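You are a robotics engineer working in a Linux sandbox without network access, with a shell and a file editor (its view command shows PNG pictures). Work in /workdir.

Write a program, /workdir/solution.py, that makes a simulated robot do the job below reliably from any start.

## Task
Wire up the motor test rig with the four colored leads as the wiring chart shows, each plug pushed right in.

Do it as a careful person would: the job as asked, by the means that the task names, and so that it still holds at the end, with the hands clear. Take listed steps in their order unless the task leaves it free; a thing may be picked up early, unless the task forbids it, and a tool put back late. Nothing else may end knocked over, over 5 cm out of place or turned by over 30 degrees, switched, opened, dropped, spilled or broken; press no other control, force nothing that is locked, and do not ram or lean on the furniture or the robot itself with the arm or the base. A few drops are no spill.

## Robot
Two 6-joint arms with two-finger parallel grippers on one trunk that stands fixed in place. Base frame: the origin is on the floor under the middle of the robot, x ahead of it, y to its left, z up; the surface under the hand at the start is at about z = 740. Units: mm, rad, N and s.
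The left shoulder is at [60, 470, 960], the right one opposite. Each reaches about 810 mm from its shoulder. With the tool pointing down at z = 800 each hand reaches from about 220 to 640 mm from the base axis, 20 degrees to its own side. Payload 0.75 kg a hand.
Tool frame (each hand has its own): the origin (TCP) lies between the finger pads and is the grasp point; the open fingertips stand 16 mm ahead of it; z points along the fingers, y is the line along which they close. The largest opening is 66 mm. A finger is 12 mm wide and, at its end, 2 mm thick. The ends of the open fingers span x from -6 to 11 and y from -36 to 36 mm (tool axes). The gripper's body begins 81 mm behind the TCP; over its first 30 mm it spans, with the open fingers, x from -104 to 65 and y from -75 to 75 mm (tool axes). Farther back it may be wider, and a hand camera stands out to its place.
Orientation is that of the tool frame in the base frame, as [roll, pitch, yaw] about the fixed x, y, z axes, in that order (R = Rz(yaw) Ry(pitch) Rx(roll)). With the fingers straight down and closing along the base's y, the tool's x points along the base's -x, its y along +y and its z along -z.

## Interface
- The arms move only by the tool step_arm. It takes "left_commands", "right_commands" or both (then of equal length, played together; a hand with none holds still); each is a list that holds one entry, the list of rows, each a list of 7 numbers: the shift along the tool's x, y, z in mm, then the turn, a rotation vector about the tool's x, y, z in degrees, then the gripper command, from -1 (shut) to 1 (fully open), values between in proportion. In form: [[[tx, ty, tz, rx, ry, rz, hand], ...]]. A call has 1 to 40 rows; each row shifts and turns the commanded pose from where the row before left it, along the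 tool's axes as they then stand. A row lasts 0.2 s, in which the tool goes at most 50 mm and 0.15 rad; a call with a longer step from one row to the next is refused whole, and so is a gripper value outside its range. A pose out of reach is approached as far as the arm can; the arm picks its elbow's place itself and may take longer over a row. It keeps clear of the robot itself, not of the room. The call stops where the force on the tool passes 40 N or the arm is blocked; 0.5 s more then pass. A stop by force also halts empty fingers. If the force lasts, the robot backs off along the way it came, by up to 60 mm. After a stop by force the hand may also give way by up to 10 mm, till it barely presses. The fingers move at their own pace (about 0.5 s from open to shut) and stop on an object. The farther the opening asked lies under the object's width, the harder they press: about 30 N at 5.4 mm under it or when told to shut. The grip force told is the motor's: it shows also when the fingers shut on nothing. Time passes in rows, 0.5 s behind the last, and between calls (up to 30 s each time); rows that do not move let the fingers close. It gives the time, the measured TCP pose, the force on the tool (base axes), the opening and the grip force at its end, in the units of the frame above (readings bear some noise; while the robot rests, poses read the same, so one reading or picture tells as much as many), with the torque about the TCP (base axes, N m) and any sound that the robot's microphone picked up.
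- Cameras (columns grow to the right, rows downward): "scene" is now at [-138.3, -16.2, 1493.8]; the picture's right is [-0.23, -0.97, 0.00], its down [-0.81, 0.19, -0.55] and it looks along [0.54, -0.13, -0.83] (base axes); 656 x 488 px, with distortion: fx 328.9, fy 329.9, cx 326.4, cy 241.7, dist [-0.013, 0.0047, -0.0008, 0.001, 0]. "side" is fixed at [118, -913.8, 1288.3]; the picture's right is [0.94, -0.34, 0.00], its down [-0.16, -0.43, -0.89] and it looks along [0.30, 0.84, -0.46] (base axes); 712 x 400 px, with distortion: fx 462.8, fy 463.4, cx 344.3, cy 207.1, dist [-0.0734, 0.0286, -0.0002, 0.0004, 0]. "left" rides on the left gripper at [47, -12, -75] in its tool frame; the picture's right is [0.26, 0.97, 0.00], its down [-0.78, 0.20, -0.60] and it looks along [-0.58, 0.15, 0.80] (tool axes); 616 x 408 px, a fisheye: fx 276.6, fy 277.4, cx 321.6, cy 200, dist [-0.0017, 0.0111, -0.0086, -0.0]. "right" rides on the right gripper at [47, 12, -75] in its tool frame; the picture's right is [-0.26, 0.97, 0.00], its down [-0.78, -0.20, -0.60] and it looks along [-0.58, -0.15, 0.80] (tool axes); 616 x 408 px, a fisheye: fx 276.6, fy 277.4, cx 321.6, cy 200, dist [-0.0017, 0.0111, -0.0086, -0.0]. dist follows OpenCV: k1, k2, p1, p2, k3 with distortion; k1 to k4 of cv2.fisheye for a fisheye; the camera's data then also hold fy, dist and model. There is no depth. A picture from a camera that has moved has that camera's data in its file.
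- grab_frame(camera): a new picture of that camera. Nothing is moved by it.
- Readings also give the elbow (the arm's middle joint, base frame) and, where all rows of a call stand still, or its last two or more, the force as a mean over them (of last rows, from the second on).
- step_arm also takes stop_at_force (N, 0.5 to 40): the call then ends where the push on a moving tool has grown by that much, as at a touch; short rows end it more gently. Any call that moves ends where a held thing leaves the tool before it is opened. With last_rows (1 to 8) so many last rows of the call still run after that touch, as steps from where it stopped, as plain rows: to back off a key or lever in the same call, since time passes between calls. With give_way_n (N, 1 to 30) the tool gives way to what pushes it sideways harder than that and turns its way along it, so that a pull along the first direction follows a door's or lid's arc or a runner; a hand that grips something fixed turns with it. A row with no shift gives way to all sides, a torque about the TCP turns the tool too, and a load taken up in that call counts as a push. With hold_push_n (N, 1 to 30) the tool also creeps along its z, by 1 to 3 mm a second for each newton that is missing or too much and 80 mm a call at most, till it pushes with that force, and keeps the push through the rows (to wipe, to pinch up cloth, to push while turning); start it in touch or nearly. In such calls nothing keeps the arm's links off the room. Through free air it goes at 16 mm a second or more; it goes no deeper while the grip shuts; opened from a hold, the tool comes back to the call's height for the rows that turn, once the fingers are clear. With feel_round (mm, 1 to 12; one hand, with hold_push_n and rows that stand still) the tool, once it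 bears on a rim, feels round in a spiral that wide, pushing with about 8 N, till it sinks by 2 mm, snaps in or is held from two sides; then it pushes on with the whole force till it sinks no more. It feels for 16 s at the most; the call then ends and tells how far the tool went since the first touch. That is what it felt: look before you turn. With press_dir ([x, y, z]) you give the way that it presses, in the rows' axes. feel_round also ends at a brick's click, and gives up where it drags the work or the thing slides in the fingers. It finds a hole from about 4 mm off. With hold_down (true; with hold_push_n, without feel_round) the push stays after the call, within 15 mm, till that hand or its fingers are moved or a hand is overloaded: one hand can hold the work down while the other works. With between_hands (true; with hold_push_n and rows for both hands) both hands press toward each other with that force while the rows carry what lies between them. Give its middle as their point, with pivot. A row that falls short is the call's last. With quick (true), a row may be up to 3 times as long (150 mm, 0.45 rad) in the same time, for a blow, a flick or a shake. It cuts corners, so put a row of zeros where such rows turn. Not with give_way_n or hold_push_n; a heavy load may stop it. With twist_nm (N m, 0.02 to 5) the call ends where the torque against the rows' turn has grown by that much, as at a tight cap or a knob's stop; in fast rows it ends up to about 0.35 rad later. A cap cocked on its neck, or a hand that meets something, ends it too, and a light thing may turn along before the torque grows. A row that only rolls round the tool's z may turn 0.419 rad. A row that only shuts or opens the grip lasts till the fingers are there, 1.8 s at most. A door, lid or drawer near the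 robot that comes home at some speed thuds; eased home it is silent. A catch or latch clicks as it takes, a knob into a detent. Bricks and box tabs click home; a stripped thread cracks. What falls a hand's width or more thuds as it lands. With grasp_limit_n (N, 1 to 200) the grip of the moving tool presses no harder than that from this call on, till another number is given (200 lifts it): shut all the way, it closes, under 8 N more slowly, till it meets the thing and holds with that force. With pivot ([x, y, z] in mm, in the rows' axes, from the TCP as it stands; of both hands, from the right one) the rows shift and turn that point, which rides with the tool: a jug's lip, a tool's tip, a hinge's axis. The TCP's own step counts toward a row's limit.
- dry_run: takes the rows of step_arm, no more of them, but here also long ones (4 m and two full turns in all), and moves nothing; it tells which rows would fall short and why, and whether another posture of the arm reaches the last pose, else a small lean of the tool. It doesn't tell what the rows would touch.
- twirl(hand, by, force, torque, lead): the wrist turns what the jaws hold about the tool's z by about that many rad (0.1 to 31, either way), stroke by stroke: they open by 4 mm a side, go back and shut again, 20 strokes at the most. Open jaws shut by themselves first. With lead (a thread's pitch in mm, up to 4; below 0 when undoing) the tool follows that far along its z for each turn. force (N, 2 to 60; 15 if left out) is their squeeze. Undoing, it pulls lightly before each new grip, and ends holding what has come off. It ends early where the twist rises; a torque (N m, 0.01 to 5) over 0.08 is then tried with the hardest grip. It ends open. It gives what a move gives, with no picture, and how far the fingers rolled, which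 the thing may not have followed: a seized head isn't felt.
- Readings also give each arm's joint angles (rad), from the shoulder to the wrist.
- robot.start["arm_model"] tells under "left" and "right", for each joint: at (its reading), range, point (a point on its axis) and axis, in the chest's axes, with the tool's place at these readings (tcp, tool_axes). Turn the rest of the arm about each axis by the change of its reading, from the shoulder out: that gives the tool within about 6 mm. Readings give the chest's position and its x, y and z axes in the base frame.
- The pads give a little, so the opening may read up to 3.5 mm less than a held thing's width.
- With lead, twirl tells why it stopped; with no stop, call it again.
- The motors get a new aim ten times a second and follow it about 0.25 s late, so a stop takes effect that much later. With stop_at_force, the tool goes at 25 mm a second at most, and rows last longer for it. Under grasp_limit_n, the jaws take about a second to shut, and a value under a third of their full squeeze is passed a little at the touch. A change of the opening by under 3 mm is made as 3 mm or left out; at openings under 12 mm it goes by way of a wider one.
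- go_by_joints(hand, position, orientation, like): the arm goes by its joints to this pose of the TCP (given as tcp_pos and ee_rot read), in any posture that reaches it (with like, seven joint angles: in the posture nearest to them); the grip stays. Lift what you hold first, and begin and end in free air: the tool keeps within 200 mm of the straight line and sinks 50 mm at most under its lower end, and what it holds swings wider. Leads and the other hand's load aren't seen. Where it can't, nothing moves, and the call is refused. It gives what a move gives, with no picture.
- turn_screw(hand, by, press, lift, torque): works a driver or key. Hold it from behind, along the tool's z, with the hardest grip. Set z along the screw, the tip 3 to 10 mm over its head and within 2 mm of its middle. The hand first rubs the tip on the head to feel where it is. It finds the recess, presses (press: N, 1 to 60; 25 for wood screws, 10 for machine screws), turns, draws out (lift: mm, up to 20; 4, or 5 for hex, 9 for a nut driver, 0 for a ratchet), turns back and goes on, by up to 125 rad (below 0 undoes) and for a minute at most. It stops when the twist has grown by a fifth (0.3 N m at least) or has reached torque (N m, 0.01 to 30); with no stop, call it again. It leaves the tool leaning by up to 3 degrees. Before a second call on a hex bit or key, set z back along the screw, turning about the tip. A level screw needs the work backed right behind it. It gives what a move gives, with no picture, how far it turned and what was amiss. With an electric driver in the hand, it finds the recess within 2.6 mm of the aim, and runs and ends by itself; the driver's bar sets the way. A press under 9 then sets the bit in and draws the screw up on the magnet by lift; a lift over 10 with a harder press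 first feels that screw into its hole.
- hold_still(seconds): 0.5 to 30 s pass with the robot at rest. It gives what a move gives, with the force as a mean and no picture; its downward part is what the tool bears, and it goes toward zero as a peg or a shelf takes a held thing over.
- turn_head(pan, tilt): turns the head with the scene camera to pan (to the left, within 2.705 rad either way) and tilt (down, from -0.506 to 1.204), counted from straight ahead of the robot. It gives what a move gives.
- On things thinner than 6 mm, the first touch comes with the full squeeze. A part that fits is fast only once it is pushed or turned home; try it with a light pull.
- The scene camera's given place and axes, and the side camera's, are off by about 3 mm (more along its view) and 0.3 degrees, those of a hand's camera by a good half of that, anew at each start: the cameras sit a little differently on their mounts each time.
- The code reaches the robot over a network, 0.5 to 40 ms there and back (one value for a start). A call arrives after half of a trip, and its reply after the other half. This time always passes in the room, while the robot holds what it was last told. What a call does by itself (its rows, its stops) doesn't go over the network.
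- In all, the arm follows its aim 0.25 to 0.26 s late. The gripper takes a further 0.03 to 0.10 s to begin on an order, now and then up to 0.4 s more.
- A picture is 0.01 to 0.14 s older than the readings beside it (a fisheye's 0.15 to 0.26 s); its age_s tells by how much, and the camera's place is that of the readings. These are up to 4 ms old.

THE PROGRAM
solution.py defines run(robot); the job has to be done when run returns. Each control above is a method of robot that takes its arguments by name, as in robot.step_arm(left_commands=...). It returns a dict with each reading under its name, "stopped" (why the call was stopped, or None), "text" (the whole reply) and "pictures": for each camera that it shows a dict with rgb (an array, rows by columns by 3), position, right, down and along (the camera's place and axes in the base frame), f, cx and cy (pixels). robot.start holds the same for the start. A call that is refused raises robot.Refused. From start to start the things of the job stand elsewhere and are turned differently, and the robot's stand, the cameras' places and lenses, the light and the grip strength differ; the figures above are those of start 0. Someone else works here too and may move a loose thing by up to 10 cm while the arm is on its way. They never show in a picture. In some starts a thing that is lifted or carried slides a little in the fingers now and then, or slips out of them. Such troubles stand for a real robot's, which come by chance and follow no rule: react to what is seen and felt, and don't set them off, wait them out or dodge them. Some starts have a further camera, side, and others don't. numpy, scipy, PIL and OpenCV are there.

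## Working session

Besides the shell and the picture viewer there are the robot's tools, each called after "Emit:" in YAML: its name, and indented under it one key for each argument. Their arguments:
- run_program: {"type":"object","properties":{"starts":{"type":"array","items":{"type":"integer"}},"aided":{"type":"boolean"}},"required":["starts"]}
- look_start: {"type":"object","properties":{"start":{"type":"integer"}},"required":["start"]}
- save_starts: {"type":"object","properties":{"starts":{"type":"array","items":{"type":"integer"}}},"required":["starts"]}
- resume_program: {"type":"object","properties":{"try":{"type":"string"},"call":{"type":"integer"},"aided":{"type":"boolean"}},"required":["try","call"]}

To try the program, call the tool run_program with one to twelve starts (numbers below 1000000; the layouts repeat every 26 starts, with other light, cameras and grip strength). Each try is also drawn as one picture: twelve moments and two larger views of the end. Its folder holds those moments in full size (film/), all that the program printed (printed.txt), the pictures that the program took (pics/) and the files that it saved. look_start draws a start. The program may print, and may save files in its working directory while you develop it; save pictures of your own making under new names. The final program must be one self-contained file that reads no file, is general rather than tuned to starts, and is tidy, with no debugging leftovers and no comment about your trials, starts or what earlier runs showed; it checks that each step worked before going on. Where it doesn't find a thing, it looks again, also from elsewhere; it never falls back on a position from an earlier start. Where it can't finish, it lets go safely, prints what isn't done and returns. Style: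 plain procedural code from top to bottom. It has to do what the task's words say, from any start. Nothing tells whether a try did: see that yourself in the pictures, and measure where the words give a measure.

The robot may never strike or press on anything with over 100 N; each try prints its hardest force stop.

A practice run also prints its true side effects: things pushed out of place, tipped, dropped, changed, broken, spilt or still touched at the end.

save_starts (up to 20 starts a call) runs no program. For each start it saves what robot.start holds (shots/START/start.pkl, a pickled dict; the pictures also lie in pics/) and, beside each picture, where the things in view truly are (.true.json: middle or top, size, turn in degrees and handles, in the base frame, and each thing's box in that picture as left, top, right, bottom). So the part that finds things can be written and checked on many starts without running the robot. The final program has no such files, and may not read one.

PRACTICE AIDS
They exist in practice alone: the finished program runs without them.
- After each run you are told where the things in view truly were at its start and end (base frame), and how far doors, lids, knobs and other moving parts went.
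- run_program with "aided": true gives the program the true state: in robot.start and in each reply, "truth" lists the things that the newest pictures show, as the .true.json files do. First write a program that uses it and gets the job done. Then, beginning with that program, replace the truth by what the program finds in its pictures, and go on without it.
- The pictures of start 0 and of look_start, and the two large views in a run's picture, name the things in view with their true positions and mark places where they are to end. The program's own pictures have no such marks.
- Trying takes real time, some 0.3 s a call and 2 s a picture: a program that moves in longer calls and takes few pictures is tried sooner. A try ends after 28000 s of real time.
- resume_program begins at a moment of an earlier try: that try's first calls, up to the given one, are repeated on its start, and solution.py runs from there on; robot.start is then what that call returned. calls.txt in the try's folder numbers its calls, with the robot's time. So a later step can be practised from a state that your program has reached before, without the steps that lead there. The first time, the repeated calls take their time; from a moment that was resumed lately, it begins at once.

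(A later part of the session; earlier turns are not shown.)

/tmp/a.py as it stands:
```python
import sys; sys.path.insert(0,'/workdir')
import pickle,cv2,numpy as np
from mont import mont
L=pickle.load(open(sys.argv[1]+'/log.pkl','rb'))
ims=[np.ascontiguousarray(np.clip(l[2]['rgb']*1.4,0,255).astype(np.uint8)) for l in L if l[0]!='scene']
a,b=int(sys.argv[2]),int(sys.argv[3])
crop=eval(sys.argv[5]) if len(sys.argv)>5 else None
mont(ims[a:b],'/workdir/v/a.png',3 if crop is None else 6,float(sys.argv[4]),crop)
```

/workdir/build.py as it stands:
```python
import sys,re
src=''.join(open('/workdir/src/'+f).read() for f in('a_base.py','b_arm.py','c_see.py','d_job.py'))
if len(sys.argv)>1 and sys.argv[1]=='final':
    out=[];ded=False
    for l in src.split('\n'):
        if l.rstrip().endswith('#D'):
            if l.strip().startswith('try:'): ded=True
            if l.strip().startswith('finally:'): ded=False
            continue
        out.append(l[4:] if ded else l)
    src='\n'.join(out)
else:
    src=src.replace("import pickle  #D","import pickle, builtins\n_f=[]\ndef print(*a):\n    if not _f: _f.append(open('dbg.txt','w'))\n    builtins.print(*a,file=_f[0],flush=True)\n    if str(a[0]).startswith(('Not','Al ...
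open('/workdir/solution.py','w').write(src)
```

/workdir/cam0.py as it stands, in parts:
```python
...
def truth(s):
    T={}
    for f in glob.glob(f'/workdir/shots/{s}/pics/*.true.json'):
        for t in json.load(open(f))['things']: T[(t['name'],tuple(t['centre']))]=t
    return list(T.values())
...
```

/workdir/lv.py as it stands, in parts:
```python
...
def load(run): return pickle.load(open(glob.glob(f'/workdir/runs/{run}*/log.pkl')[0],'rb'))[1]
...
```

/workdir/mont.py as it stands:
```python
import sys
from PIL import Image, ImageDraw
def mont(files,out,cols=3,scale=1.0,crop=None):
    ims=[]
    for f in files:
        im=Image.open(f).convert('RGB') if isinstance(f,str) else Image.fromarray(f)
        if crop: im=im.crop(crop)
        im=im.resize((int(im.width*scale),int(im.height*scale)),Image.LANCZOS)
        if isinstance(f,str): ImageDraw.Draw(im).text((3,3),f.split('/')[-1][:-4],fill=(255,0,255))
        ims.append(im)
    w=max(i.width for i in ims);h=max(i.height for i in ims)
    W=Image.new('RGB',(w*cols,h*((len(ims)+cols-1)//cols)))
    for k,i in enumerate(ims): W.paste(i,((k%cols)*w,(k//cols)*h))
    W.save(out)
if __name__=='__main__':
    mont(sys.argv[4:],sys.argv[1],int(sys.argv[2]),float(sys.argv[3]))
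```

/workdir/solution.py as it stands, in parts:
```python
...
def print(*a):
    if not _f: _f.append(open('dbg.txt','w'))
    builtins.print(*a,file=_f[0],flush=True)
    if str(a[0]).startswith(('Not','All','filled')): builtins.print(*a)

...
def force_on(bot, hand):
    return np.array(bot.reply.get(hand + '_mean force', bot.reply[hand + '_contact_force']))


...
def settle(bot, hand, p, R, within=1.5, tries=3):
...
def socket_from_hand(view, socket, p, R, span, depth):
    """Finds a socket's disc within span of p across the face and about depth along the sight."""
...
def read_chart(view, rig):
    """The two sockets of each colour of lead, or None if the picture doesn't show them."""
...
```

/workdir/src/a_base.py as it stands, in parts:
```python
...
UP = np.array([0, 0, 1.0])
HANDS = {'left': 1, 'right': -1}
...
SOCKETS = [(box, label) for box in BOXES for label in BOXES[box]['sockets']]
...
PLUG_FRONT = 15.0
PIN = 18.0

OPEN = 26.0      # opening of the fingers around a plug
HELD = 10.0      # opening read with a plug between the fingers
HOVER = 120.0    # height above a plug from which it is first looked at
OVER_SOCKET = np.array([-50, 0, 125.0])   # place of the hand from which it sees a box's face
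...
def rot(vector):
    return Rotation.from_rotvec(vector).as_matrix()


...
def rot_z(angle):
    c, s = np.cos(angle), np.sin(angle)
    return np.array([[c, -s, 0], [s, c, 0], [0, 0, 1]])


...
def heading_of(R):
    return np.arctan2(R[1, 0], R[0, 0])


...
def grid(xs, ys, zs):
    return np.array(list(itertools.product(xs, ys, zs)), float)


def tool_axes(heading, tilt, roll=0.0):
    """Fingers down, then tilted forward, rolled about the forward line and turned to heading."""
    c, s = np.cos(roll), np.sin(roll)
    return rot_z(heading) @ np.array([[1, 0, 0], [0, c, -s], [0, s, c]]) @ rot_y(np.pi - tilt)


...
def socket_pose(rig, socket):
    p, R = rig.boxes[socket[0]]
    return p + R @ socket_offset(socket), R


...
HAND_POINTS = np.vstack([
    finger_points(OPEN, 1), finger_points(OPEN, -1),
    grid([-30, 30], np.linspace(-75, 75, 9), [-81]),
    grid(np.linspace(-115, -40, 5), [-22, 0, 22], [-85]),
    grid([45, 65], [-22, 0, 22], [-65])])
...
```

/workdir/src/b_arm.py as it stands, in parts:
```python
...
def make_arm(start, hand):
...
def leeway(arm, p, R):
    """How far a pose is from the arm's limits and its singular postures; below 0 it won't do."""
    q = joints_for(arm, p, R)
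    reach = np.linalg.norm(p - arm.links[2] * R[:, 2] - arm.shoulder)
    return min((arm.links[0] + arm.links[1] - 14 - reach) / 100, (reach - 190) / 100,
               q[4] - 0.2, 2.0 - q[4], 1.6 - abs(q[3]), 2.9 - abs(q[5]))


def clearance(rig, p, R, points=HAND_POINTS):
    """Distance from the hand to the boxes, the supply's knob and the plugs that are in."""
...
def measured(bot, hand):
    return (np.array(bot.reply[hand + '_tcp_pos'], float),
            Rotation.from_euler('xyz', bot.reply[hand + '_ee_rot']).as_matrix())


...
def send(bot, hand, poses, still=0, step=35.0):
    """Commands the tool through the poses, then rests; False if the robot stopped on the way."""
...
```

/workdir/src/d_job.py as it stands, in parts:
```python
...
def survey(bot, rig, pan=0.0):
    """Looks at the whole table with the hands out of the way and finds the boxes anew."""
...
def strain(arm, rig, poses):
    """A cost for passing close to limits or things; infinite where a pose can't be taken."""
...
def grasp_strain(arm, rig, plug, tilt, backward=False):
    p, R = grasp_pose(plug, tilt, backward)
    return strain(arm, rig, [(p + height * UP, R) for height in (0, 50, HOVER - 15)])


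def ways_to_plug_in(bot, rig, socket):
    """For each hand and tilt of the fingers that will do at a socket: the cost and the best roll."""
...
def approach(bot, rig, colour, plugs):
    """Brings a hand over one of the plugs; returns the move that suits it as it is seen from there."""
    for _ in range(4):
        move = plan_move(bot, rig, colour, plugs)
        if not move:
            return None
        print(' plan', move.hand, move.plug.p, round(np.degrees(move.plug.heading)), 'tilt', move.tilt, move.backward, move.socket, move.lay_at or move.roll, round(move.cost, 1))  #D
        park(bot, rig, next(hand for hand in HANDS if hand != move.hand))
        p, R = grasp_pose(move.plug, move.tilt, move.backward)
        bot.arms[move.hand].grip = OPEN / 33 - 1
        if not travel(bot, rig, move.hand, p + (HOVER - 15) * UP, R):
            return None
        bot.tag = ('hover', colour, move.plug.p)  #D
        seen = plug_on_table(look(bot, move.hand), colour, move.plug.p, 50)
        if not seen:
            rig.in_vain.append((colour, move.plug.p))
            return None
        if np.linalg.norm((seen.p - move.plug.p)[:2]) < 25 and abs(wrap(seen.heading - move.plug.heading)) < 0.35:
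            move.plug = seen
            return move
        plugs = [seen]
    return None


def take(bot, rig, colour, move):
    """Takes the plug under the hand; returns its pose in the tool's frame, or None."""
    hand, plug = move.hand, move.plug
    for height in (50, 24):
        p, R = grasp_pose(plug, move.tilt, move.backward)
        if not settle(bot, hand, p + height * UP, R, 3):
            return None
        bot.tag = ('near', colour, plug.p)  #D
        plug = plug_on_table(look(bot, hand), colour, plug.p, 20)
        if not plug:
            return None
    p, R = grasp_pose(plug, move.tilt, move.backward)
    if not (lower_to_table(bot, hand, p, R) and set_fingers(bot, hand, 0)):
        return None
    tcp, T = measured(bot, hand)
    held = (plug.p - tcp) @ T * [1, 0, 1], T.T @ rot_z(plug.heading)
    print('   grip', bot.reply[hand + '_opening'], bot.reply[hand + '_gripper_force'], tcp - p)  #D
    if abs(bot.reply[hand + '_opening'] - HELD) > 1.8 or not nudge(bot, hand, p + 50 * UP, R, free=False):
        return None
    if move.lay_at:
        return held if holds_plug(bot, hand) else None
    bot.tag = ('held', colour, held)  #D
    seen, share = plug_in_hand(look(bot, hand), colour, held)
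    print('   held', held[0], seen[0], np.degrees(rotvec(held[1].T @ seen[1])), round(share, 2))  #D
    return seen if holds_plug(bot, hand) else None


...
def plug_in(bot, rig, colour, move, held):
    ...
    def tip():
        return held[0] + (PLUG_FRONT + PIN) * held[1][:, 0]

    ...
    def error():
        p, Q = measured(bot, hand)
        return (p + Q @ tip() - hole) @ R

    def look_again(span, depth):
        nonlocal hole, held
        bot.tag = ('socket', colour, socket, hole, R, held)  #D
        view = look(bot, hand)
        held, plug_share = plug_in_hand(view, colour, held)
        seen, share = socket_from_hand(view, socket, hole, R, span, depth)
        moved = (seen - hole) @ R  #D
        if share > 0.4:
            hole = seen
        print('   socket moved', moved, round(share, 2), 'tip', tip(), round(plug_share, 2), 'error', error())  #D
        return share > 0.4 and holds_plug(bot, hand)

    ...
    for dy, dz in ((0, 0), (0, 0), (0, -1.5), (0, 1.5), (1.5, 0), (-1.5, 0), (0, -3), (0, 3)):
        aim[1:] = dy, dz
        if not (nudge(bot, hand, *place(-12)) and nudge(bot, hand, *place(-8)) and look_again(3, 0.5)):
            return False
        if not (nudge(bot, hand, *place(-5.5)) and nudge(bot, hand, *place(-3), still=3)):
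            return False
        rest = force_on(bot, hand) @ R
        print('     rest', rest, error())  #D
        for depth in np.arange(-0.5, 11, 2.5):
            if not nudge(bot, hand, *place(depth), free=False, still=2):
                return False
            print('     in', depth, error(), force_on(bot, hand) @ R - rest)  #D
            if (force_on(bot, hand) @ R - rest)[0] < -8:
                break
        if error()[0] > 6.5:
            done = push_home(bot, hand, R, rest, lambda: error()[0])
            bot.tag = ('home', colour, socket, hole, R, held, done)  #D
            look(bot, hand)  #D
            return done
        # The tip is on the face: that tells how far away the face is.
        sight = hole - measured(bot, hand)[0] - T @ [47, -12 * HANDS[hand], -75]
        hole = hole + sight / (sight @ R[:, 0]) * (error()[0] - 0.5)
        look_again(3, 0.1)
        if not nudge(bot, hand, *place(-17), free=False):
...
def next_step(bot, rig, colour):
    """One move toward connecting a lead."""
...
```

View /workdir/v/b.png

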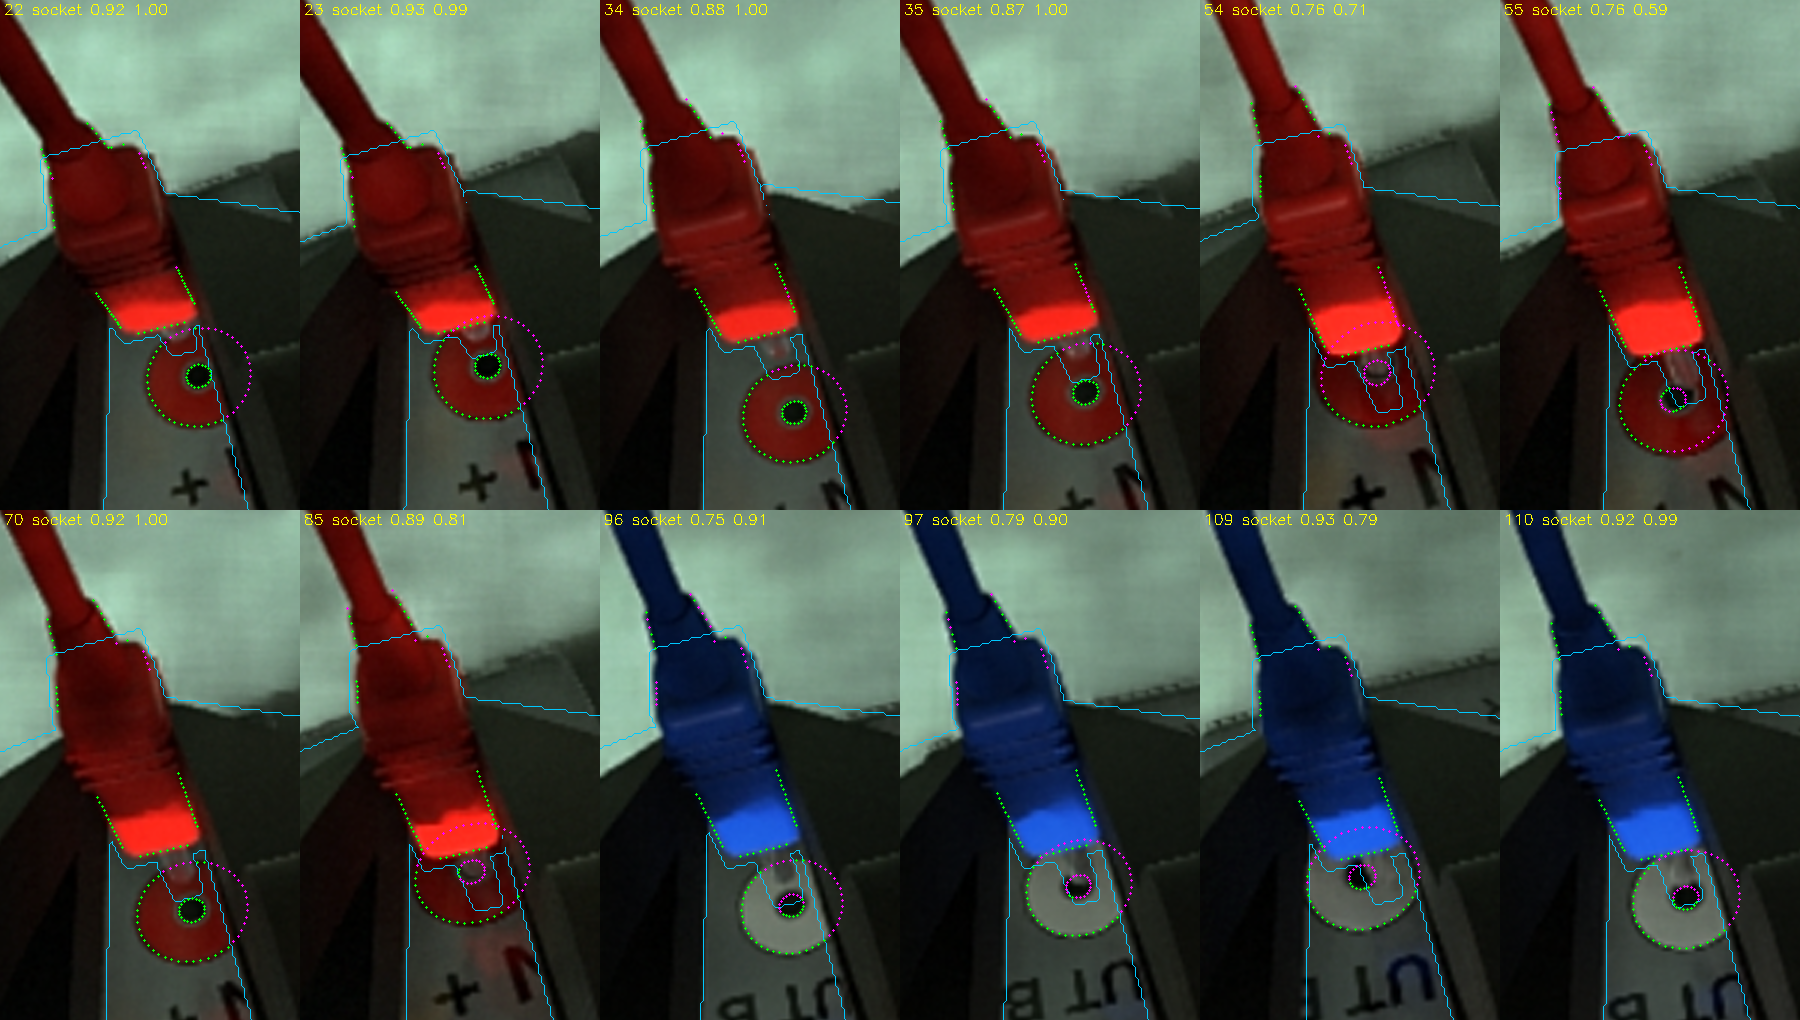

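View /workdir/v/a.png

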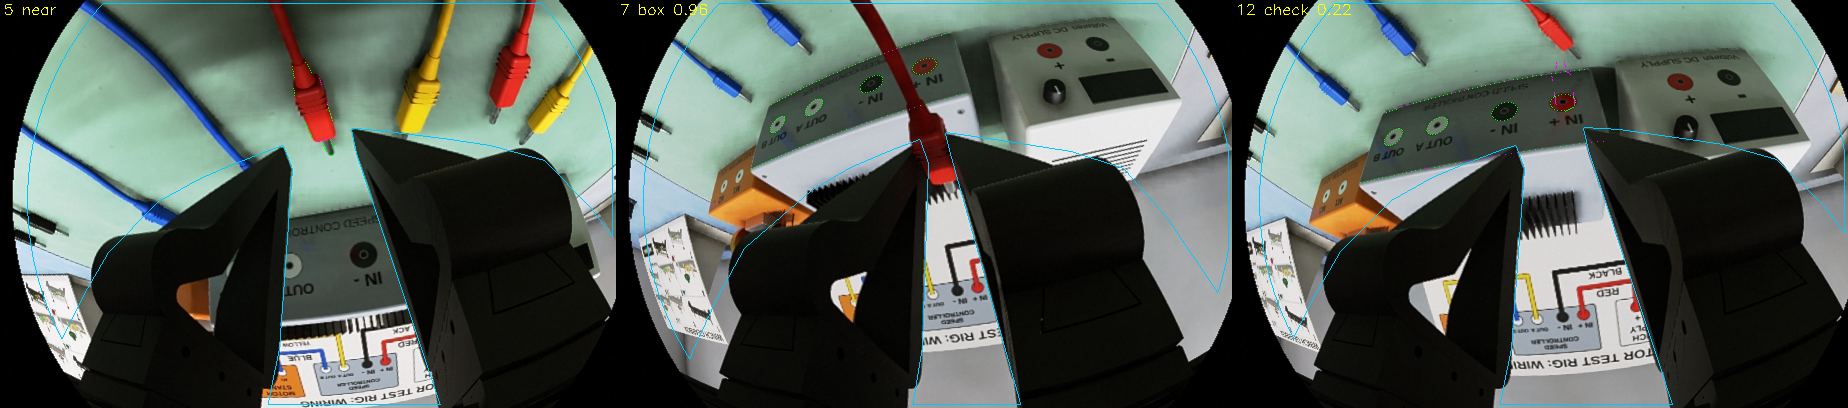

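```bash
cd /workdir && python - <<'E'
s=open('src/d_job.py').read()
s=s.replace("return strain(arm, rig, [(p + height * UP, R) for height in (0, 50, HOVER - 15)])","return strain(arm, rig, [(p - back * R[:, 2], R) for back in (0, 50, HOVER)] + [(p + 50 * UP, R)])")
s=s.replace("p + (HOVER - 15) * UP, R)","p - HOVER * R[:, 2], R)")
s=s.replace("for height in (50, 24):","for back in (55, 26):").replace("if not settle(bot, hand, p + height * UP, R, 3):","if not settle(bot, hand, p - back * R[:, 2], R, 3):")
s=s.replace("return held[0] + (PLUG_FRONT + PIN) * held[1][:, 0]","return held[0] + held[1] @ PIN_TIP")
s=s.replace("socket_from_hand(view, socket, hole, R, span, depth)","socket_from_hand(view, socket, hole, R, held, span, depth)")
s=s.replace("""        if error()[0] > 6.5:
""","""        if error()[0] > 7:
            bot.state = dict(hand=hand, R=R, rest=rest, hole=hole, held=held, colour=colour, socket=socket, rig=rig)  #D
""")
s=s.replace("for depth in np.arange(-0.5, 11, 2.5):","for depth in np.arange(-0.5, 15, 2.5):")
s=s.replace("if (force_on(bot, hand) @ R - rest)[0] < -8:","if (force_on(bot, hand) @ R - rest)[0] < -6.5:")
open('src/d_job.py','w').write(s)
s=open('src/a_base.py').read()
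s=s.replace("PIN = 18.0\n","PIN = 18.0\nPIN_TIP = np.array([PLUG_FRONT + PIN, 0, -0.8])\n").replace("HOVER = 120.0    # height above a plug from which it is first looked at","HOVER = 115.0    # distance from which a plug is first looked at")
open('src/a_base.py','w').write(s)
s=open('build.py').read()
s=s.replace("open('/workdir/solution.py','w').write(src)","""if len(sys.argv)>1 and sys.argv[1].endswith('.py'):
    if len(sys.argv)>2:
        import glob,base64
        src+='\\nimport base64\\nSTATE=pickle.loads(base64.b64decode(%r))\\n'%base64.b64encode(open(glob.glob('/workdir/runs/%s*/state.pkl'%sys.argv[2])[0],'rb').read())
    src+='\\n'+open(sys.argv[1]).read()
open('/workdir/solution.py','w').write(src)""")
open('build.py','w').write(s)
E
mkdir -p exp; cat > exp/stop.py <<'E'
class Stop(Exception): pass
def push_home(bot, hand, R, rest, depth):
    bot.state['rig'].map=None
    pickle.dump((bot.arms, bot.state, bot.reply['t']), open('state.pkl','wb'))
    print('STOP', bot.reply['t']); raise Stop
_w=wire_up
def wire_up(bot, rig):
    try:
        rig.wiring=read_chart(survey(bot, rig), rig)
        next_step(bot, rig, 'blue')
    except Stop: pass
E
python build.py exp/stop.py
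```

```text
(no output)
```

Emit:
run_program:
  starts: [0]

```text
start 0: the program ran to its end; ended at 55 s after 50 calls; force stops 0; side effects: rig blue lead a is still touched; picture: runs/019_start0/film.png
truly, at the start (base frame, mm): red lead middle [295.0, -43.0, 744.0]; red plug middle [400.0, 11.0, 745.0], turned -85.0 degrees; red plug middle [407.0, -79.0, 745.0], turned -85.0 degrees; black lead middle [343.0, -412.0, 743.0]; black plug middle [441.0, -349.0, 745.0], turned -80.0 degrees; black plug middle [458.0, -437.0, 745.0], turned -80.0 degrees; yellow lead middle [312.0, 26.0, 743.0]; yellow plug middle [426.0, 53.0, 745.0], turned -99.0 degrees; yellow plug middle [412.0, -36.0, 745.0], turned -99.0 degrees; blue lead middle [359.0, -179.0, 743.0]; blue plug middle [459.0, -117.0, 745.0], turned -81.0 degrees; blue plug middle [473.0, -206.0, 745.0], turned -81.0 degrees; bench supply middle [590.0, 99.0, 796.0], turned -89.0 degrees; speed controller middle [584.0, -95.0, 789.0], turned -90.0 degrees; motor stand middle [630.0, -294.0, 806.0], turned -84.0 degrees; distance sensor middle [468.0, 375.0, 763.0], turned -90.0 degrees
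truly, at the end (base frame, mm): red lead middle [295.0, -43.0, 744.0]; red plug middle [400.0, 11.0, 745.0], turned -85.0 degrees; red plug middle [407.0, -79.0, 745.0], turned -85.0 degrees; black lead middle [343.0, -412.0, 743.0]; black plug middle [441.0, -349.0, 745.0], turned -80.0 degrees; black plug middle [458.0, -437.0, 745.0], turned -80.0 degrees; yellow lead middle [312.0, 26.0, 743.0]; yellow plug middle [426.0, 53.0, 745.0], turned -99.0 degrees; yellow plug middle [412.0, -36.0, 745.0], turned -99.0 degrees; blue lead middle [379.0, -190.0, 755.0]; blue plug middle [499.0, -167.0, 781.0], turned -90.0 degrees; blue plug middle [470.0, -206.0, 745.0], turned -74.0 degrees; speed controller middle [584.0, -95.0, 789.0], turned -90.0 degrees; motor stand middle [630.0, -294.0, 806.0], turned -84.0 degrees; rover controller middle [339.0, 403.0, 749.0], turned -98.0 degrees; gear motor middle [338.0, 498.0, 751.0], turned -175.0 degrees
```

```bash
cd /workdir && cat runs/019_start0/dbg.txt | cut -c1-170; tail -2 runs/019_start0/calls.txt
```

```text
 box supply [532.4  99.4 740. ] 1 0.89
 box controller [519.9 -92.8 740. ] 0 0.95
 box motor [ 563.6 -298.8  740. ] 6 0.93
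   chart [(14, 'black', 1.36), (23, 'red', 0.48), (49, 'red', 0.48), (57, 'black', 1.5), (70, 'yellow', 0.31), (79, 'blue', 0.5), (104, 'blue', 0.46), (114, 'yellow', 0.4
 spots blue [(array([ 458., -116.]), 10, 1.15), (array([ 472., -204.]), 10, 1.13), (array([ 486., -212.]), -10, 0.38)]
 plan right [ 458.  -116.   745.5] 10 tilt 0.45 False ('controller', 'OUT B') 0 0.6
   table blue [ 454.9 -124.5  738.3] 9 score 1.17 share 0.99
   table blue [ 460.1 -126.6  738.9] 9 score 1.13 share 0.95
   table blue [ 461.1 -127.   740.5] 9 score 1.17 share 0.91
   down [ 1.7  0.2 -0.9] -4.0 [-1.  -1.7  9.4] 2.0
   grip 9.9 30.1 [ 0.8  2.2 -0.7]
   held [ 0.7 -0.  18.3] [-0.5 -1.2 18.5] [ 0.1 -0.8  0.4] 0.97
   path right 0.02 -0.01 85 0.15
   box ('controller', 'OUT B') [-3.3 -6.5 -6.5] [0.9 0.7 1.2] 0.93
   socket moved [ 3.9 -3.9  2. ] 0.84 tip [-30.4  -0.8  33.3] 0.91 error [-31.1   3.1  -2. ]
   socket moved [-0.1  0.2  0.3] 0.82 tip [-30.   -0.9  33.5] 0.91 error [-18.1  -1.2  -0.8]
   socket moved [-0.   0.   0.7] 0.87 tip [-30.6  -0.9  32.9] 0.91 error [-7.9  0.2  0.1]
     rest [-5.2 -3.5  1.8] [-2.5 -0.1  0.2]
     in -0.5 [ 0.  -0.5  0.3] [ 0.2 -0.5 -0.1]
     in 2.0 [ 3.2 -0.3  0.5] [-0.1 -0.5 -0.1]
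     in 4.5 [4.4 0.4 0.7] [-0.2 -0.8 -0.6]
     in 7.0 [ 6.7 -0.4 -0.7] [-0.3 -0.4 -0.4]
     in 9.5 [ 9.  -0.5 -0.9] [-1.7 -1.   0.1]
     in 12.0 [10.4 -0.3 -0.9] [-4.3 -1.5  2.3]
     in 14.5 [13.1 -0.3 -0.9] [-2.9 -1.3  0.5]
STOP 55.1
49 54.0 s step_arm
50 55.1 s step_arm
```

```bash
cd /workdir && cat > exp/common.py <<'E'
def setup(robot):
    arms, st, t = STATE
    bot = SimpleNamespace(robot=robot, reply=robot.start, pan=0.0, arms=arms, log=[], tag=None)
    st = SimpleNamespace(**st)
    def error():
        p, Q = measured(bot, st.hand)
        return (p + Q @ (st.held[0] + st.held[1] @ PIN_TIP) - st.hole) @ st.R
    return bot, st, error
E
cat exp/common.py > exp/a.py; cat >> exp/a.py <<'E'
def run(robot):
    bot, st, error = setup(robot); hand, R, rest = st.hand, st.R, st.rest; arm = bot.arms[hand]
    def go(push, side=(0, 0)):
        lacking = force_on(bot, hand) @ R - rest + [push, *side]
        step = np.clip(lacking / [3.5, 4, 3], -2, 2); step[2] += 0.4 * max(step[0], 0)
        send(bot, hand, [(arm.command[0] + R @ step, arm.command[1])], still=3)
        print(push, side, error(), force_on(bot, hand) @ R - rest, np.array(bot.reply[hand + '_wrist_torque']) @ R * 100)
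        return 'snap' in bot.reply['text']
    for push in (6, 8, 9, 9, 10):
        if go(push): return
    for push in (10, 11):
        for side in ((3, 0), (0, 0), (-3, 0), (0, 0), (0, 3), (0, 0), (0, -3), (0, 0)):
            if go(push, side): return
    for push in (10, 11):
      for turn in ((0, 0.04, 0), (0, -0.08, 0), (0, 0.04, 0), (0, 0, 0.04), (0, 0, -0.08), (0, 0, 0.04)):
        p, T = arm.command; Q = rot(R @ np.array(turn)); c = p + T @ (st.held[0] + st.held[1] @ [26, 0, 0])
        send(bot, hand, [(c + Q @ (p - c), Q @ T)], still=1); print('turn', turn)
        if go(push): return
E
python build.py exp/a.py 019
```

```text
(no output)
```

Emit:
resume_program:
  try: "019_start0"
  call: 50

```text
start 0: the program ran to its end; ended at 111 s after 45 calls; force stops 0; side effects: rig blue lead a is still touched; picture: runs/020_start0/film.png
truly, at the start (base frame, mm): red lead middle [295.0, -43.0, 744.0]; red plug middle [400.0, 11.0, 745.0], turned -85.0 degrees; red plug middle [407.0, -79.0, 745.0], turned -85.0 degrees; black lead middle [343.0, -412.0, 743.0]; black plug middle [441.0, -349.0, 745.0], turned -80.0 degrees; black plug middle [458.0, -437.0, 745.0], turned -80.0 degrees; yellow lead middle [312.0, 26.0, 743.0]; yellow plug middle [426.0, 53.0, 745.0], turned -99.0 degrees; yellow plug middle [412.0, -36.0, 745.0], turned -99.0 degrees; blue lead middle [359.0, -179.0, 743.0]; blue plug middle [459.0, -117.0, 745.0], turned -81.0 degrees; blue plug middle [473.0, -206.0, 745.0], turned -81.0 degrees; bench supply middle [590.0, 99.0, 796.0], turned -89.0 degrees; speed controller middle [584.0, -95.0, 789.0], turned -90.0 degrees; motor stand middle [630.0, -294.0, 806.0], turned -84.0 degrees; distance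 sensor middle [468.0, 375.0, 763.0], turned -90.0 degrees
truly, at the end (base frame, mm): red lead middle [295.0, -43.0, 744.0]; red plug middle [400.0, 11.0, 745.0], turned -85.0 degrees; red plug middle [407.0, -79.0, 745.0], turned -85.0 degrees; black lead middle [343.0, -412.0, 743.0]; black plug middle [441.0, -349.0, 745.0], turned -80.0 degrees; black plug middle [458.0, -437.0, 745.0], turned -80.0 degrees; yellow lead middle [312.0, 26.0, 743.0]; yellow plug middle [426.0, 53.0, 745.0], turned -99.0 degrees; yellow plug middle [412.0, -36.0, 745.0], turned -99.0 degrees; blue lead middle [391.0, -193.0, 754.0]; blue plug middle [518.0, -176.0, 780.0], turned -87.0 degrees; blue plug middle [471.0, -207.0, 745.0], turned -70.0 degrees; speed controller middle [593.0, -98.0, 789.0], turned -85.0 degrees; motor stand middle [630.0, -294.0, 806.0], turned -84.0 degrees; rover controller middle [339.0, 403.0, 749.0], turned -98.0 degrees; gear motor middle [338.0, 498.0, 751.0], turned -175.0 degrees
```

```bash
cd /workdir && cat runs/020*/dbg.txt | cut -c1-170
```

```text
6 (0, 0) [14.3 -0.4 -1.1] [-2.9 -1.8  0.1] [-0.1 -3.   0. ]
8 (0, 0) [15.2  0.1 -1.2] [-5.2 -2.6  0.5] [  9.7 -12.1   2.3]
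9 (0, 0) [15.3  0.  -1.2] [-6.6 -2.7  1.6] [  4.8 -10.1  -1.8]
9 (0, 0) [15.4  0.2 -1.2] [-7.5 -2.1  2.5] [  5.8 -10.1  -0.8]
10 (0, 0) [15.3  0.2 -1.2] [-6.6 -1.7  1.3] [ 10.8 -11.2  -1.7]
10 (3, 0) [15.3  0.2 -1.2] [-6.6 -1.8 -0.8] [ 8.9 -5.1  1.2]
10 (0, 0) [15.3  0.3 -1.2] [-8.4 -2.5 -0.9] [ 9.9 -3.2  2.2]
10 (-3, 0) [15.3  0.3 -1.3] [-9.4 -1.4  0.9] [ 6.9 -7.2 -3.8]
10 (0, 0) [15.4  0.3 -1.4] [-9.6 -1.   1.5] [ 6.8 -9.1  0.2]
10 (0, 3) [15.5  0.3 -1.4] [-8.5  0.7  1.9] [-0.1 -8.  -1.9]
10 (0, 0) [15.6  0.1 -1.2] [-7.6  1.1  1.5] [-3.8  2.9 -8.1]
10 (0, -3) [15.6  0.1 -1.3] [-9.8 -0.5  1.4] [ 3.  -5.1 -4.9]
10 (0, 0) [15.7  0.1 -1.2] [-9.3 -0.7  1. ] [  9.7 -14.2  -0.6]
11 (3, 0) [15.7  0.2 -1.2] [-10.7  -1.7   0.8] [11.9 -9.3 -2.7]
11 (0, 0) [15.7  0.2 -1.2] [-10.9  -1.4   0.6] [11.9 -7.2  1.3]
11 (-3, 0) [15.8  0.2 -1.2] [-10.1   0.3   0.6] [ 1.9 -5.1 -1.9]
11 (0, 0) [15.9  0.2 -1.2] [-9.4  0.5  1.2] [ 4.1  3.9 -1. ]
11 (0, 3) [15.8  0.2 -1.4] [-8.9  0.5  0.4] [  9.7 -13.1   3.3]
11 (0, 0) [15.8  0.3 -1.3] [-10.2  -0.6  -0.4] [  7.8 -10.1   0.3]
11 (0, -3) [15.8  0.3 -1.3] [-10.5  -0.2  -0.9] [10.9 -5.2  3.2]
11 (0, 0) [15.9  0.4 -1.4] [-11.3  -0.   -0. ] [ 8.  -3.2 -2.8]
turn (0, 0.04, 0)
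10 (0, 0) [18.1 -1.3 -2.2] [-10.3  -2.4  -2.9] [ 12.3 -24.   16.5]
turn (0, -0.08, 0)
10 (0, 0) [21.7 -4.7 -2.4] [-8.1 -1.   3.1] [15.4 20.7  0.9]
turn (0, 0.04, 0)
10 (0, 0) [21.3 -4.  -2.1] [-7.  -1.4 -4.8] [12.   6.9 10. ]
turn (0, 0, 0.04)
10 (0, 0) [23.  -3.7 -2.3] [-7.5 -0.6  1.2] [ -9.8   1.  -13.1]
turn (0, 0, -0.08)
10 (0, 0) [22.7 -4.6 -2.4] [-8.8 -2.3 -1.9] [ 8.8  3.2 23.1]
turn (0, 0, 0.04)
10 (0, 0) [22.8 -4.1 -3.1] [-6.8  1.8  5. ] [-24.7  10.3  -9.5]
turn (0, 0.04, 0)
11 (0, 0) [23.3 -3.8 -3.1] [-11.2  -3.2  -4.1] [ 8.7 -5.9 17.2]
turn (0, -0.08, 0)
11 (0, 0) [27.4 -7.1 -1.9] [-6.8 -0.   5.9] [-12.5  28.3   2.4]
turn (0, 0.04, 0)
11 (0, 0) [27.  -6.2 -2.2] [-10.4  -4.6  -4.1] [ 7.8  2.1 16.1]
turn (0, 0, 0.04)
11 (0, 0) [27.8 -5.2 -2.8] [-7.8  0.7  2.5] [-13.7   5.1 -12.3]
turn (0, 0, -0.08)
11 (0, 0) [29.2 -8.1 -2.7] [-10.9  -5.9  -2.9] [12.5  4.4 42.1]
turn (0, 0, 0.04)
11 (0, 0) [33.3 -8.9 -2.1] [-5.8 -1.7 -0.8] [-6.1  4.4 15.9]
```

```bash
cd /workdir && cat > /tmp/h.py <<'E'
import sys; sys.path.insert(0,'/workdir')
from lv import *
import cam0
from scipy.spatial.distance import cdist
NAMES={'bench supply':'supply','speed controller':'controller','motor stand':'motor'}
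def rig_of(s):
    boxes={}
    for t in cam0.truth(s):
        if t['name'] in NAMES:
            R=rot_z(np.radians(t['yaw']+90)); boxes[NAMES[t['name']]]=np.array([*t['centre'][:2],740.])-(59.5 if 'supply' in t['name'] else 65)*R[:,0],R
    return SimpleNamespace(boxes=boxes,filled=[])
if __name__=='__main__':
  for s in range(26):
    st=pickle.load(open(f'shots/{s}/start.pkl','rb')); bot=SimpleNamespace(arms={h:make_arm(st,h) for h in HANDS}); rig=rig_of(s)
    if s==0: print(bot.arms['left'].links,bot.arms['left'].shoulder)
    o=[]
    for k in SOCKETS:
        w=ways_to_plug_in(bot,rig,k); o.append('/'.join('%3.1f'%min([c for (h,t),(c,r) in w.items() if h==hand]) if any(h==hand for h,t in w) else ' - ' for hand in HANDS))
    p,R=rig.boxes['controller']; print('%2d'%s,p[:2],'%3.0f'%np.degrees(heading_of(R)),' | '.join(o))
E
python /tmp/h.py; grep -n "def truth" -A8 cam0.py
```

```text
[305.89 299.97 199.73] [ 59.8 469.9 959.9]
 0 [519. -95.]   0 0.6/ -  | 2.3/3.5 | 1.5/0.6 | 2.0/0.6 |  - /0.6 |  - /0.6 |  - /1.0 |  - /1.1
 1 [469.09 -84.6 ]  -3 0.6/4.5 | 2.3/2.4 | 0.6/0.6 | 1.6/0.6 | 2.6/0.6 |  - /0.6 |  - /0.8 |  - /1.0
 2 [467.01  -5.87]  -1 0.6/ -  | 3.2/ -  | 0.6/1.5 | 0.6/1.0 | 1.0/0.6 | 1.7/0.6 |  - /0.6 |  - /0.6
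 3 [498.01   1.87]   1 0.6/ -  | 2.3/ -  | 0.6/1.9 | 0.6/1.2 | 1.2/0.6 | 1.9/0.6 |  - /0.6 |  - /0.6
 4 [495.04 -90.27]   2 0.6/ -  | 2.3/3.9 | 1.0/0.6 | 1.9/0.6 |  - /0.6 |  - /0.6 |  - /0.6 |  - /0.6
 5 [460.48  -7.08]  -7 0.8/ -  | 2.3/ -  | 0.6/1.9 | 0.6/1.0 | 0.6/0.6 | 1.5/0.6 |  - /0.6 |  - /0.6
 6 [533.19 -51.6 ] -11 0.6/ -  | 2.3/ -  | 0.8/1.9 | 1.5/1.2 | 2.8/0.6 |  - /0.6 |  - /0.6 |  - /0.6
23:def truth(s):
24-    T={}
25-    for f in glob.glob(f'/workdir/shots/{s}/pics/*.true.json'):
26-        for t in json.load(open(f))['things']: T[(t['name'],tuple(t['centre']))]=t
27-    return list(T.values())
28-def loadpic(f):
29-    d=json.load(open(f[:-4]+'.json')); d['rgb']=cv2.imread(f)[...,::-1].copy(); return dTraceback (most recent call last):
  File "/tmp/h.py", line 18, in <module>
    w=ways_to_plug_in(bot,rig,k); o.append('/'.join('%3.1f'%min([c for (h,t),(c,r) in w.items() if h==hand]) if any(h==hand for h,t in w) else ' - ' for hand in HANDS))
  File "<string>", line 779, in ways_to_plug_in
  File "<string>", line 760, in strain
  File "<string>", line 760, in <genexpr>
  File "<string>", line 184, in clearance
KeyError: 'motor'
```

```bash
cd /workdir && cat /tmp/t1.py | head -20; python - <<'E'
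import sys; sys.path.insert(0,'/workdir')
import cam0
for s in range(26):
    print(s,[(t['name'][:7],t['centre'][:2],t['yaw']+90) for t in cam0.truth(s) if t['name'] in('bench supply','speed controller','motor stand')])
E
```

```text
import sys,time; sys.path.insert(0,'/workdir')
from vis import *; import pickle,glob,re; from cam0 import truth
np.set_printoptions(precision=1,suppress=True,linewidth=200)
N={'bench supply':'supply','speed controller':'controller','motor stand':'motor'}
def tbox(tr,n):
    for t in tr:
        if t['name']==n:
            a=np.radians(t['yaw']+90); R=rot_z(a); return R,np.array([*t['centre'][:2],740.])-R[:,0]*(59.5 if n=='bench supply' else 65),a
if __name__=='__main__':
  for f in sorted(glob.glob('runs/005_*/log.pkl')):
    _,L=pickle.load(open(f,'rb')); v=make_view(L[0][2]); print(f[9:16],end=' ')
    for n in N:
        b=tbox(truth(int(re.findall(r'start(\d+)',f)[0])),n)
        if b is None: continue
        R,p,a=b; t=time.time(); x,w,s=box_from_scene(v,N[n])
        print(x[:2]-p[:2],round(np.degrees(x[2]-a),1),'w%.2f s%.2f t%.1f |'%(w,s,time.time()-t),end=' ')
    print()
0 [('bench s', [590.0, 99.0], 1.0), ('speed c', [584.0, -95.0], 0.0), ('motor s', [630.0, -294.0], 6.0)]
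1 [('bench s', [519.0, 104.0], -1.0), ('speed c', [534.0, -88.0], -3.0), ('motor s', [555.0, -300.0], -3.0)]
2 [('speed c', [532.0, -7.0], -1.0), ('bench s', [569.0, 204.0], 23.0), ('motor s', [568.0, -216.0], -13.0)]
3 [('bench s', [569.0, 198.0], 5.0), ('speed c', [563.0, 3.0], 1.0), ('motor s', [544.0, -236.0], -26.0)]
4 [('bench s', [550.0, 105.0], -7.0), ('speed c', [560.0, -88.0], 2.0), ('motor s', [568.0, -289.0], -10.0)]
5 [('motor s', [557.0, -219.0], -14.0), ('speed c', [525.0, -15.0], -7.0), ('bench s', [530.0, 197.0], -5.0)]
6 [('motor s', [591.0, -274.0], -21.0), ('bench s', [618.0, 136.0], 2.0), ('speed c', [597.0, -64.0], -11.0)]
7 [('bench s', [597.0, 157.0], 1.0), ('speed c', [606.0, -52.0], -8.0)]
8 [('motor s', [518.0, -183.0], 1.0), ('speed c', [548.0, 13.0], 1.0), ('bench s', [549.0, 206.0], 3.0)]
9 [('bench s', [515.0, 250.0], -7.0), ('motor s', [516.0, -170.0], -14.0), ('speed c', [514.0, 52.0], -3.0)]
10 [('bench s', [544.0, 238.0], 0.0), ('speed c', [555.0, 38.0], -1.0), ('motor s', [576.0, -158.0], -2.0)]
11 [('bench s', [562.0, 202.0], 10.0), ('speed c', [565.0, -5.0], -1.0), ('motor s', [559.0, -222.0], -18.0)]
12 [('motor s', [613.0, -320.0], -9.0), ('bench s', [577.0, 114.0], 5.0), ('speed c', [599.0, -98.0], 0.0)]
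13 [('bench s', [526.0, 162.0], 5.0), ('speed c', [536.0, -42.0], 7.0), ('motor s', [548.0, -251.0], -18.0)]
14 [('speed c', [572.0, 2.0], 1.0), ('bench s', [601.0, 195.0], -11.0), ('motor s', [598.0, -197.0], 0.0)]
15 [('bench s', [570.0, 208.0], -4.0), ('speed c', [580.0, -9.0], -9.0), ('motor s', [578.0, -207.0], -2.0)]
16 [('bench s', [605.0, 222.0], 11.0), ('speed c', [588.0, -3.0], -2.0)]
17 [('bench s', [566.0, 141.0], 2.0), ('speed c', [577.0, -57.0], 1.0), ('motor s', [557.0, -250.0], -1.0)]
18 [('bench s', [557.0, 284.0], 34.0), ('motor s', [554.0, -155.0], -4.0), ('speed c', [559.0, 54.0], 7.0)]
19 [('bench s', [611.0, 304.0], -10.0), ('speed c', [599.0, 102.0], 0.0), ('motor s', [614.0, -114.0], -4.0)]
20 [('motor s', [555.0, -201.0], 1.0), ('speed c', [552.0, 8.0], -1.0), ('bench s', [562.0, 214.0], 6.0)]
21 [('bench s', [585.0, 158.0], 16.0), ('motor s', [585.0, -284.0], -22.0), ('speed c', [621.0, -59.0], 3.0)]
22 [('speed c', [549.0, 2.0], 0.0), ('bench s', [537.0, 213.0], 3.0), ('motor s', [583.0, -218.0], -11.0)]
23 [('bench s', [619.0, 244.0], -4.0), ('speed c', [587.0, 50.0], 0.0), ('motor s', [625.0, -148.0], -6.0)]
24 [('bench s', [582.0, 240.0], 5.0), ('speed c', [599.0, 52.0], 0.0), ('motor s', [608.0, -134.0], 4.0)]
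25 [('bench s', [544.0, 206.0], 16.0), ('speed c', [556.0, -10.0], 5.0), ('motor s', [536.0, -211.0], -2.0)]
```

```bash
cd /workdir && python - <<'E'
s=open('/tmp/h.py').read()
s=s.replace("    return SimpleNamespace(boxes","    if 'motor' not in boxes: boxes['motor']={7:(np.array([505,-250,740.]),rot_z(-.6)),16:(np.array([520,-200,740.]),rot_z(-.2))}[s]\n    return SimpleNamespace(boxes")
s=s[:s.index("if __name__")]+'''
BODY=np.vstack([HAND_POINTS,grid([-30,30],np.linspace(-75,75,7),[-110]),grid(np.linspace(-115,-40,4),[-22,22],[-140]),grid([-30,30],[-30,30],[-140,-170,-200,-230])])
def holds(bot,rig,hand,other):
    p0,R=rig.boxes['controller']; arm=bot.arms[hand]; O=BODY@other[1].T+other[0]; out=[]
    for x,y,h,t in itertools.product((20,65,108),(82,-82),np.radians(range(-120,121,20)),(.1,.3,.5,.7)):
        T=tool_axes(h,t); p=p0+R@[x,y,82]-T@[2.5,0,17]
        l=min(leeway(arm,p,T),leeway(arm,p+50*UP,T))
        if l<0: continue
        c=clearance(rig,p,T,BODY[BODY[:,2]<-35]); P=BODY@T.T+p
        if c<12 or ((P-p0)@R)[:,0].max()>170: continue
        d=cdist(P,O).min(); out.append((min(d/100,.3+l*2,.3+c/50),round(d),round(l,2),round(c),x,y,round(np.degrees(h)),t))
    return max(out,default=None)
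if __name__=='__main__':
  for s in range(26):
    st=pickle.load(open(f'shots/{s}/start.pkl','rb')); bot=SimpleNamespace(arms={h:make_arm(st,h) for h in HANDS}); rig=rig_of(s)
    o=[]
    for k in SOCKETS:
        w=ways_to_plug_in(bot,rig,k); q=[]
        for hand in HANDS:
            W=[(c,t,r) for (h,t),(c,r) in w.items() if h==hand]
            if not W: q.append(' - '+'   '*(k[0]=='controller')); continue
            c,t,r=min(W); x='%3.1f'%c
            if k[0]=='controller':
                p,R=socket_pose(rig,k); T=tool_axes(heading_of(R),t,r); b=holds(bot,rig,'left' if hand=='right' else 'right',(p-18*R[:,0]-T@[2.5,0,16],T))
                x+=':%2d'%(b[0]*100) if b else ':--'
                if s==0: print(k,hand,b)
            q.append(x)
        o.append('/'.join(q))
    p,R=rig.boxes['controller']; print('%2d'%s,'%4.0f %4.0f'%tuple(p[:2]),'%3.0f'%np.degrees(heading_of(R)),' | '.join(o))
'''
open('/tmp/h.py','w').write(s)
E
python /tmp/h.py
```

```text
('controller', 'IN+') left (np.float64(0.6403028189853786), 70, np.float64(0.17), 22, 65, -82, -20, 0.3)
('controller', 'IN+') right (np.float64(0.028469948264688728), 3, np.float64(0.04), 14, 20, 82, -40, 0.5)
('controller', 'IN-') left (np.float64(0.5944118018921807), 63, np.float64(0.55), 15, 20, -82, 80, 0.3)
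('controller', 'IN-') right (np.float64(0.027290562593619033), 3, np.float64(0.27), 20, 20, 82, -20, 0.7)
('controller', 'OUT A') right (np.float64(0.172510410328376), 17, np.float64(0.04), 14, 20, 82, -40, 0.5)
('controller', 'OUT B') right (np.float64(0.3706269150284195), 37, np.float64(0.04), 14, 20, 82, -40, 0.5)
 0  519  -95   0 0.6/ -  | 2.3/3.5 | 1.5:64/0.6: 2 | 2.0:59/0.6: 2 |  -    /0.6:17 |  -    /0.6:37 |  - /1.0 |  - /1.1
 1  469  -85  -3 0.6/4.5 | 2.3/2.4 | 0.6:62/0.6: 5 | 1.6:54/0.6: 8 | 2.6:34/0.6: 9 |  -    /0.6:31 |  - /0.8 |  - /1.0
 2  467   -6  -1 0.6/ -  | 3.2/ -  | 0.6:44/1.5:16 | 0.6:18/1.0:21 | 1.0:10/0.6:46 | 1.7: 8/0.6:67 |  - /0.6 |  - /0.6
 3  498    2   1 0.6/ -  | 2.3/ -  | 0.6:44/1.9:16 | 0.6:32/1.2:17 | 1.2:14/0.6:37 | 1.9:10/0.6:50 |  - /0.6 |  - /0.6
 4  495  -90   2 0.6/ -  | 2.3/3.9 | 1.0:53/0.6: 5 | 1.9:52/0.6: 6 |  -    /0.6: 9 |  -    /0.6:29 |  - /0.6 |  - /0.6
 5  460   -7  -7 0.8/ -  | 2.3/ -  | 0.6:63/1.9:19 | 0.6:29/1.0:23 | 0.6: 8/0.6:37 | 1.5: 6/0.6:58 |  - /0.6 |  - /0.6
 6  533  -52 -11 0.6/ -  | 2.3/ -  | 0.8:39/1.9: 3 | 1.5:33/1.2: 8 | 2.8:24/0.6:14 |  -    /0.6:29 |  - /0.6 |  - /0.6
 7  542  -43  -8 0.6/ -  | 2.3/ -  | 0.8:48/2.0: 4 | 1.6:37/1.5: 4 | 2.7:32/0.6: 9 |  -    /0.6:32 |  - /0.6 |  - /0.6
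 8  483   12   1 0.6/ -  | 2.3/ -  | 0.6:32/1.9:26 | 0.6:10/1.2:20 | 1.0: 7/0.6:47 | 1.5: 3/1.0:57 |  - /0.6 |  - /0.6
 9  449   55  -3 1.2/ -  | 2.4/ -  | 0.6:46/4.9:33 | 0.6:19/1.9:40 | 0.6: 6/1.0:49 | 0.6: 6/0.6:62 | 4.2/0.6 |  - /0.6
10  490   39  -1 0.9/ -  | 2.3/ -  | 0.6:29/4.4:35 | 0.6:10/1.9:39 | 0.6: 8/1.0:48 | 1.1: 6/0.6:62 |  - /0.6 |  - /0.6
11  500   -4  -1 0.6/ -  | 2.3/ -  | 0.6:30/1.9:10 | 0.6: 9/1.2:14 | 1.4: 8/0.6:32 | 1.9: 5/0.6:50 |  - /0.6 |  - /0.6
12  534  -98   0 0.6/ -  | 2.3/3.4 | 1.8:68/0.9:-- | 2.8:67/0.6:-- |  -    /0.6:-- |  -    /0.6:-- |  - /0.6 |  - /0.7
13  471  -50   7 0.6/ -  | 2.3/4.9 | 0.6:47/0.6: 7 | 1.0:30/0.6:12 | 1.9:21/0.6:37 |  -    /0.6:51 |  - /0.8 |  - /0.6
14  507    1   1 1.1/ -  | 2.4/ -  | 0.6:30/1.9:16 | 0.6:10/1.5:23 | 1.5: 7/0.6:31 | 2.0: 6/0.6:57 |  - /0.6 |  - /0.6
15  516    1  -9 0.8/ -  | 2.4/ -  | 0.6:36/4.4: 9 | 0.6:15/1.9:13 | 1.1: 8/1.0:19 | 2.0: 5/0.6:35 |  - /0.6 |  - /0.6
16  523   -1  -2 0.6/ -  | 2.3/ -  | 0.6:24/2.7:11 | 0.6: 8/1.5:22 | 1.5: 8/0.6:32 | 2.3: 5/0.6:59 |  - /0.6 |  - /0.6
17  512  -58   1 0.6/ -  | 2.3/ -  | 0.7:34/1.0: 4 | 1.5:30/0.6: 8 | 3.0:14/0.6:10 |  -    /1.0:29 |  - /0.6 |  - /0.9
18  494   46   7 0.6/ -  | 2.8/ -  | 0.6:24/3.2:33 | 0.6: 6/1.9:35 | 0.7: 3/1.0:60 | 1.5: 3/0.6:69 | 5.8/0.6 |  - /0.6
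19  534  102   0 1.6/ -  | 2.9/ -  | 0.6:24/ -     | 0.6:10/ -     | 0.6: 2/3.1:74 | 0.7: 2/1.7:76 | 5.5/0.6 |  - /0.6
20  487    9  -1 0.6/ -  | 2.3/ -  | 0.6:31/1.9:27 | 0.6:16/1.4:21 | 1.0: 8/0.6:46 | 1.6: 6/0.6:58 |  - /0.6 |  - /0.6
21  556  -62   3 0.6/ -  | 2.3/ -  | 1.5:54/1.5: 4 | 2.0:33/1.0: 7 |  -    /0.6:17 |  -    /0.6:36 |  - /0.6 |  - /0.6
22  484    2   0 0.6/ -  | 2.3/ -  | 0.6:55/1.9:26 | 0.6:23/1.0:21 | 1.0: 9/0.6:48 | 1.9:11/0.6:59 |  - /0.6 |  - /0.6
23  522   50   0 0.9/ -  | 2.4/ -  | 0.6:49/ -     | 0.6:17/2.8:48 | 0.6: 9/1.5:59 | 1.5: 4/0.6:58 |  - /0.6 |  - /0.6
24  534   52   0 0.6/ -  | 2.3/ -  | 0.6:--/ -     | 0.6:--/3.5:36 | 1.0:--/1.5:59 | 1.5:--/1.0:68 |  - /0.6 |  - /0.6
25  491  -16   5 0.6/ -  | 2.3/ -  | 0.6:30/1.5:15 | 0.6:11/0.7:13 | 1.5:13/0.6:42 | 3.1:10/1.0:55 |  - /0.6 |  - /0.6
```

```bash
cd /workdir && cat exp/common.py > exp/a.py; cat >> exp/a.py <<'E'
def run(robot):
    bot, st, error = setup(robot); hand, R, rest = st.hand, st.R, st.rest; arm = bot.arms[hand]
    def show(*a):
        print(*a, error(), force_on(bot, hand) @ R - rest, 'cmd', (arm.command[0] - measured(bot, hand)[0]) @ R, bot.reply[hand + '_opening'])
        return 'snap' in bot.reply['text']
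    def go(push, side=(0, 0)):
        lacking = force_on(bot, hand) @ R - rest + [push, *side]
        step = np.clip(lacking / [3.5, 4, 3], -2.5, 2.5); step[2] += 0.4 * max(step[0], 0)
        send(bot, hand, [(arm.command[0] + R @ step, arm.command[1])], still=3)
        return show(push)
    for d in (6, 9, 12, 15, 19):
        for push in (8, 9, 9):
            if go(push): return
        p, T = arm.command
        send(bot, hand, [(p + R @ [d, 0, .4 * d], T), (p + R @ [2, 0, 0], T)], still=3, step=50)
        if show('jab', d): return
E
python build.py exp/a.py 019
```

```text
(no output)
```

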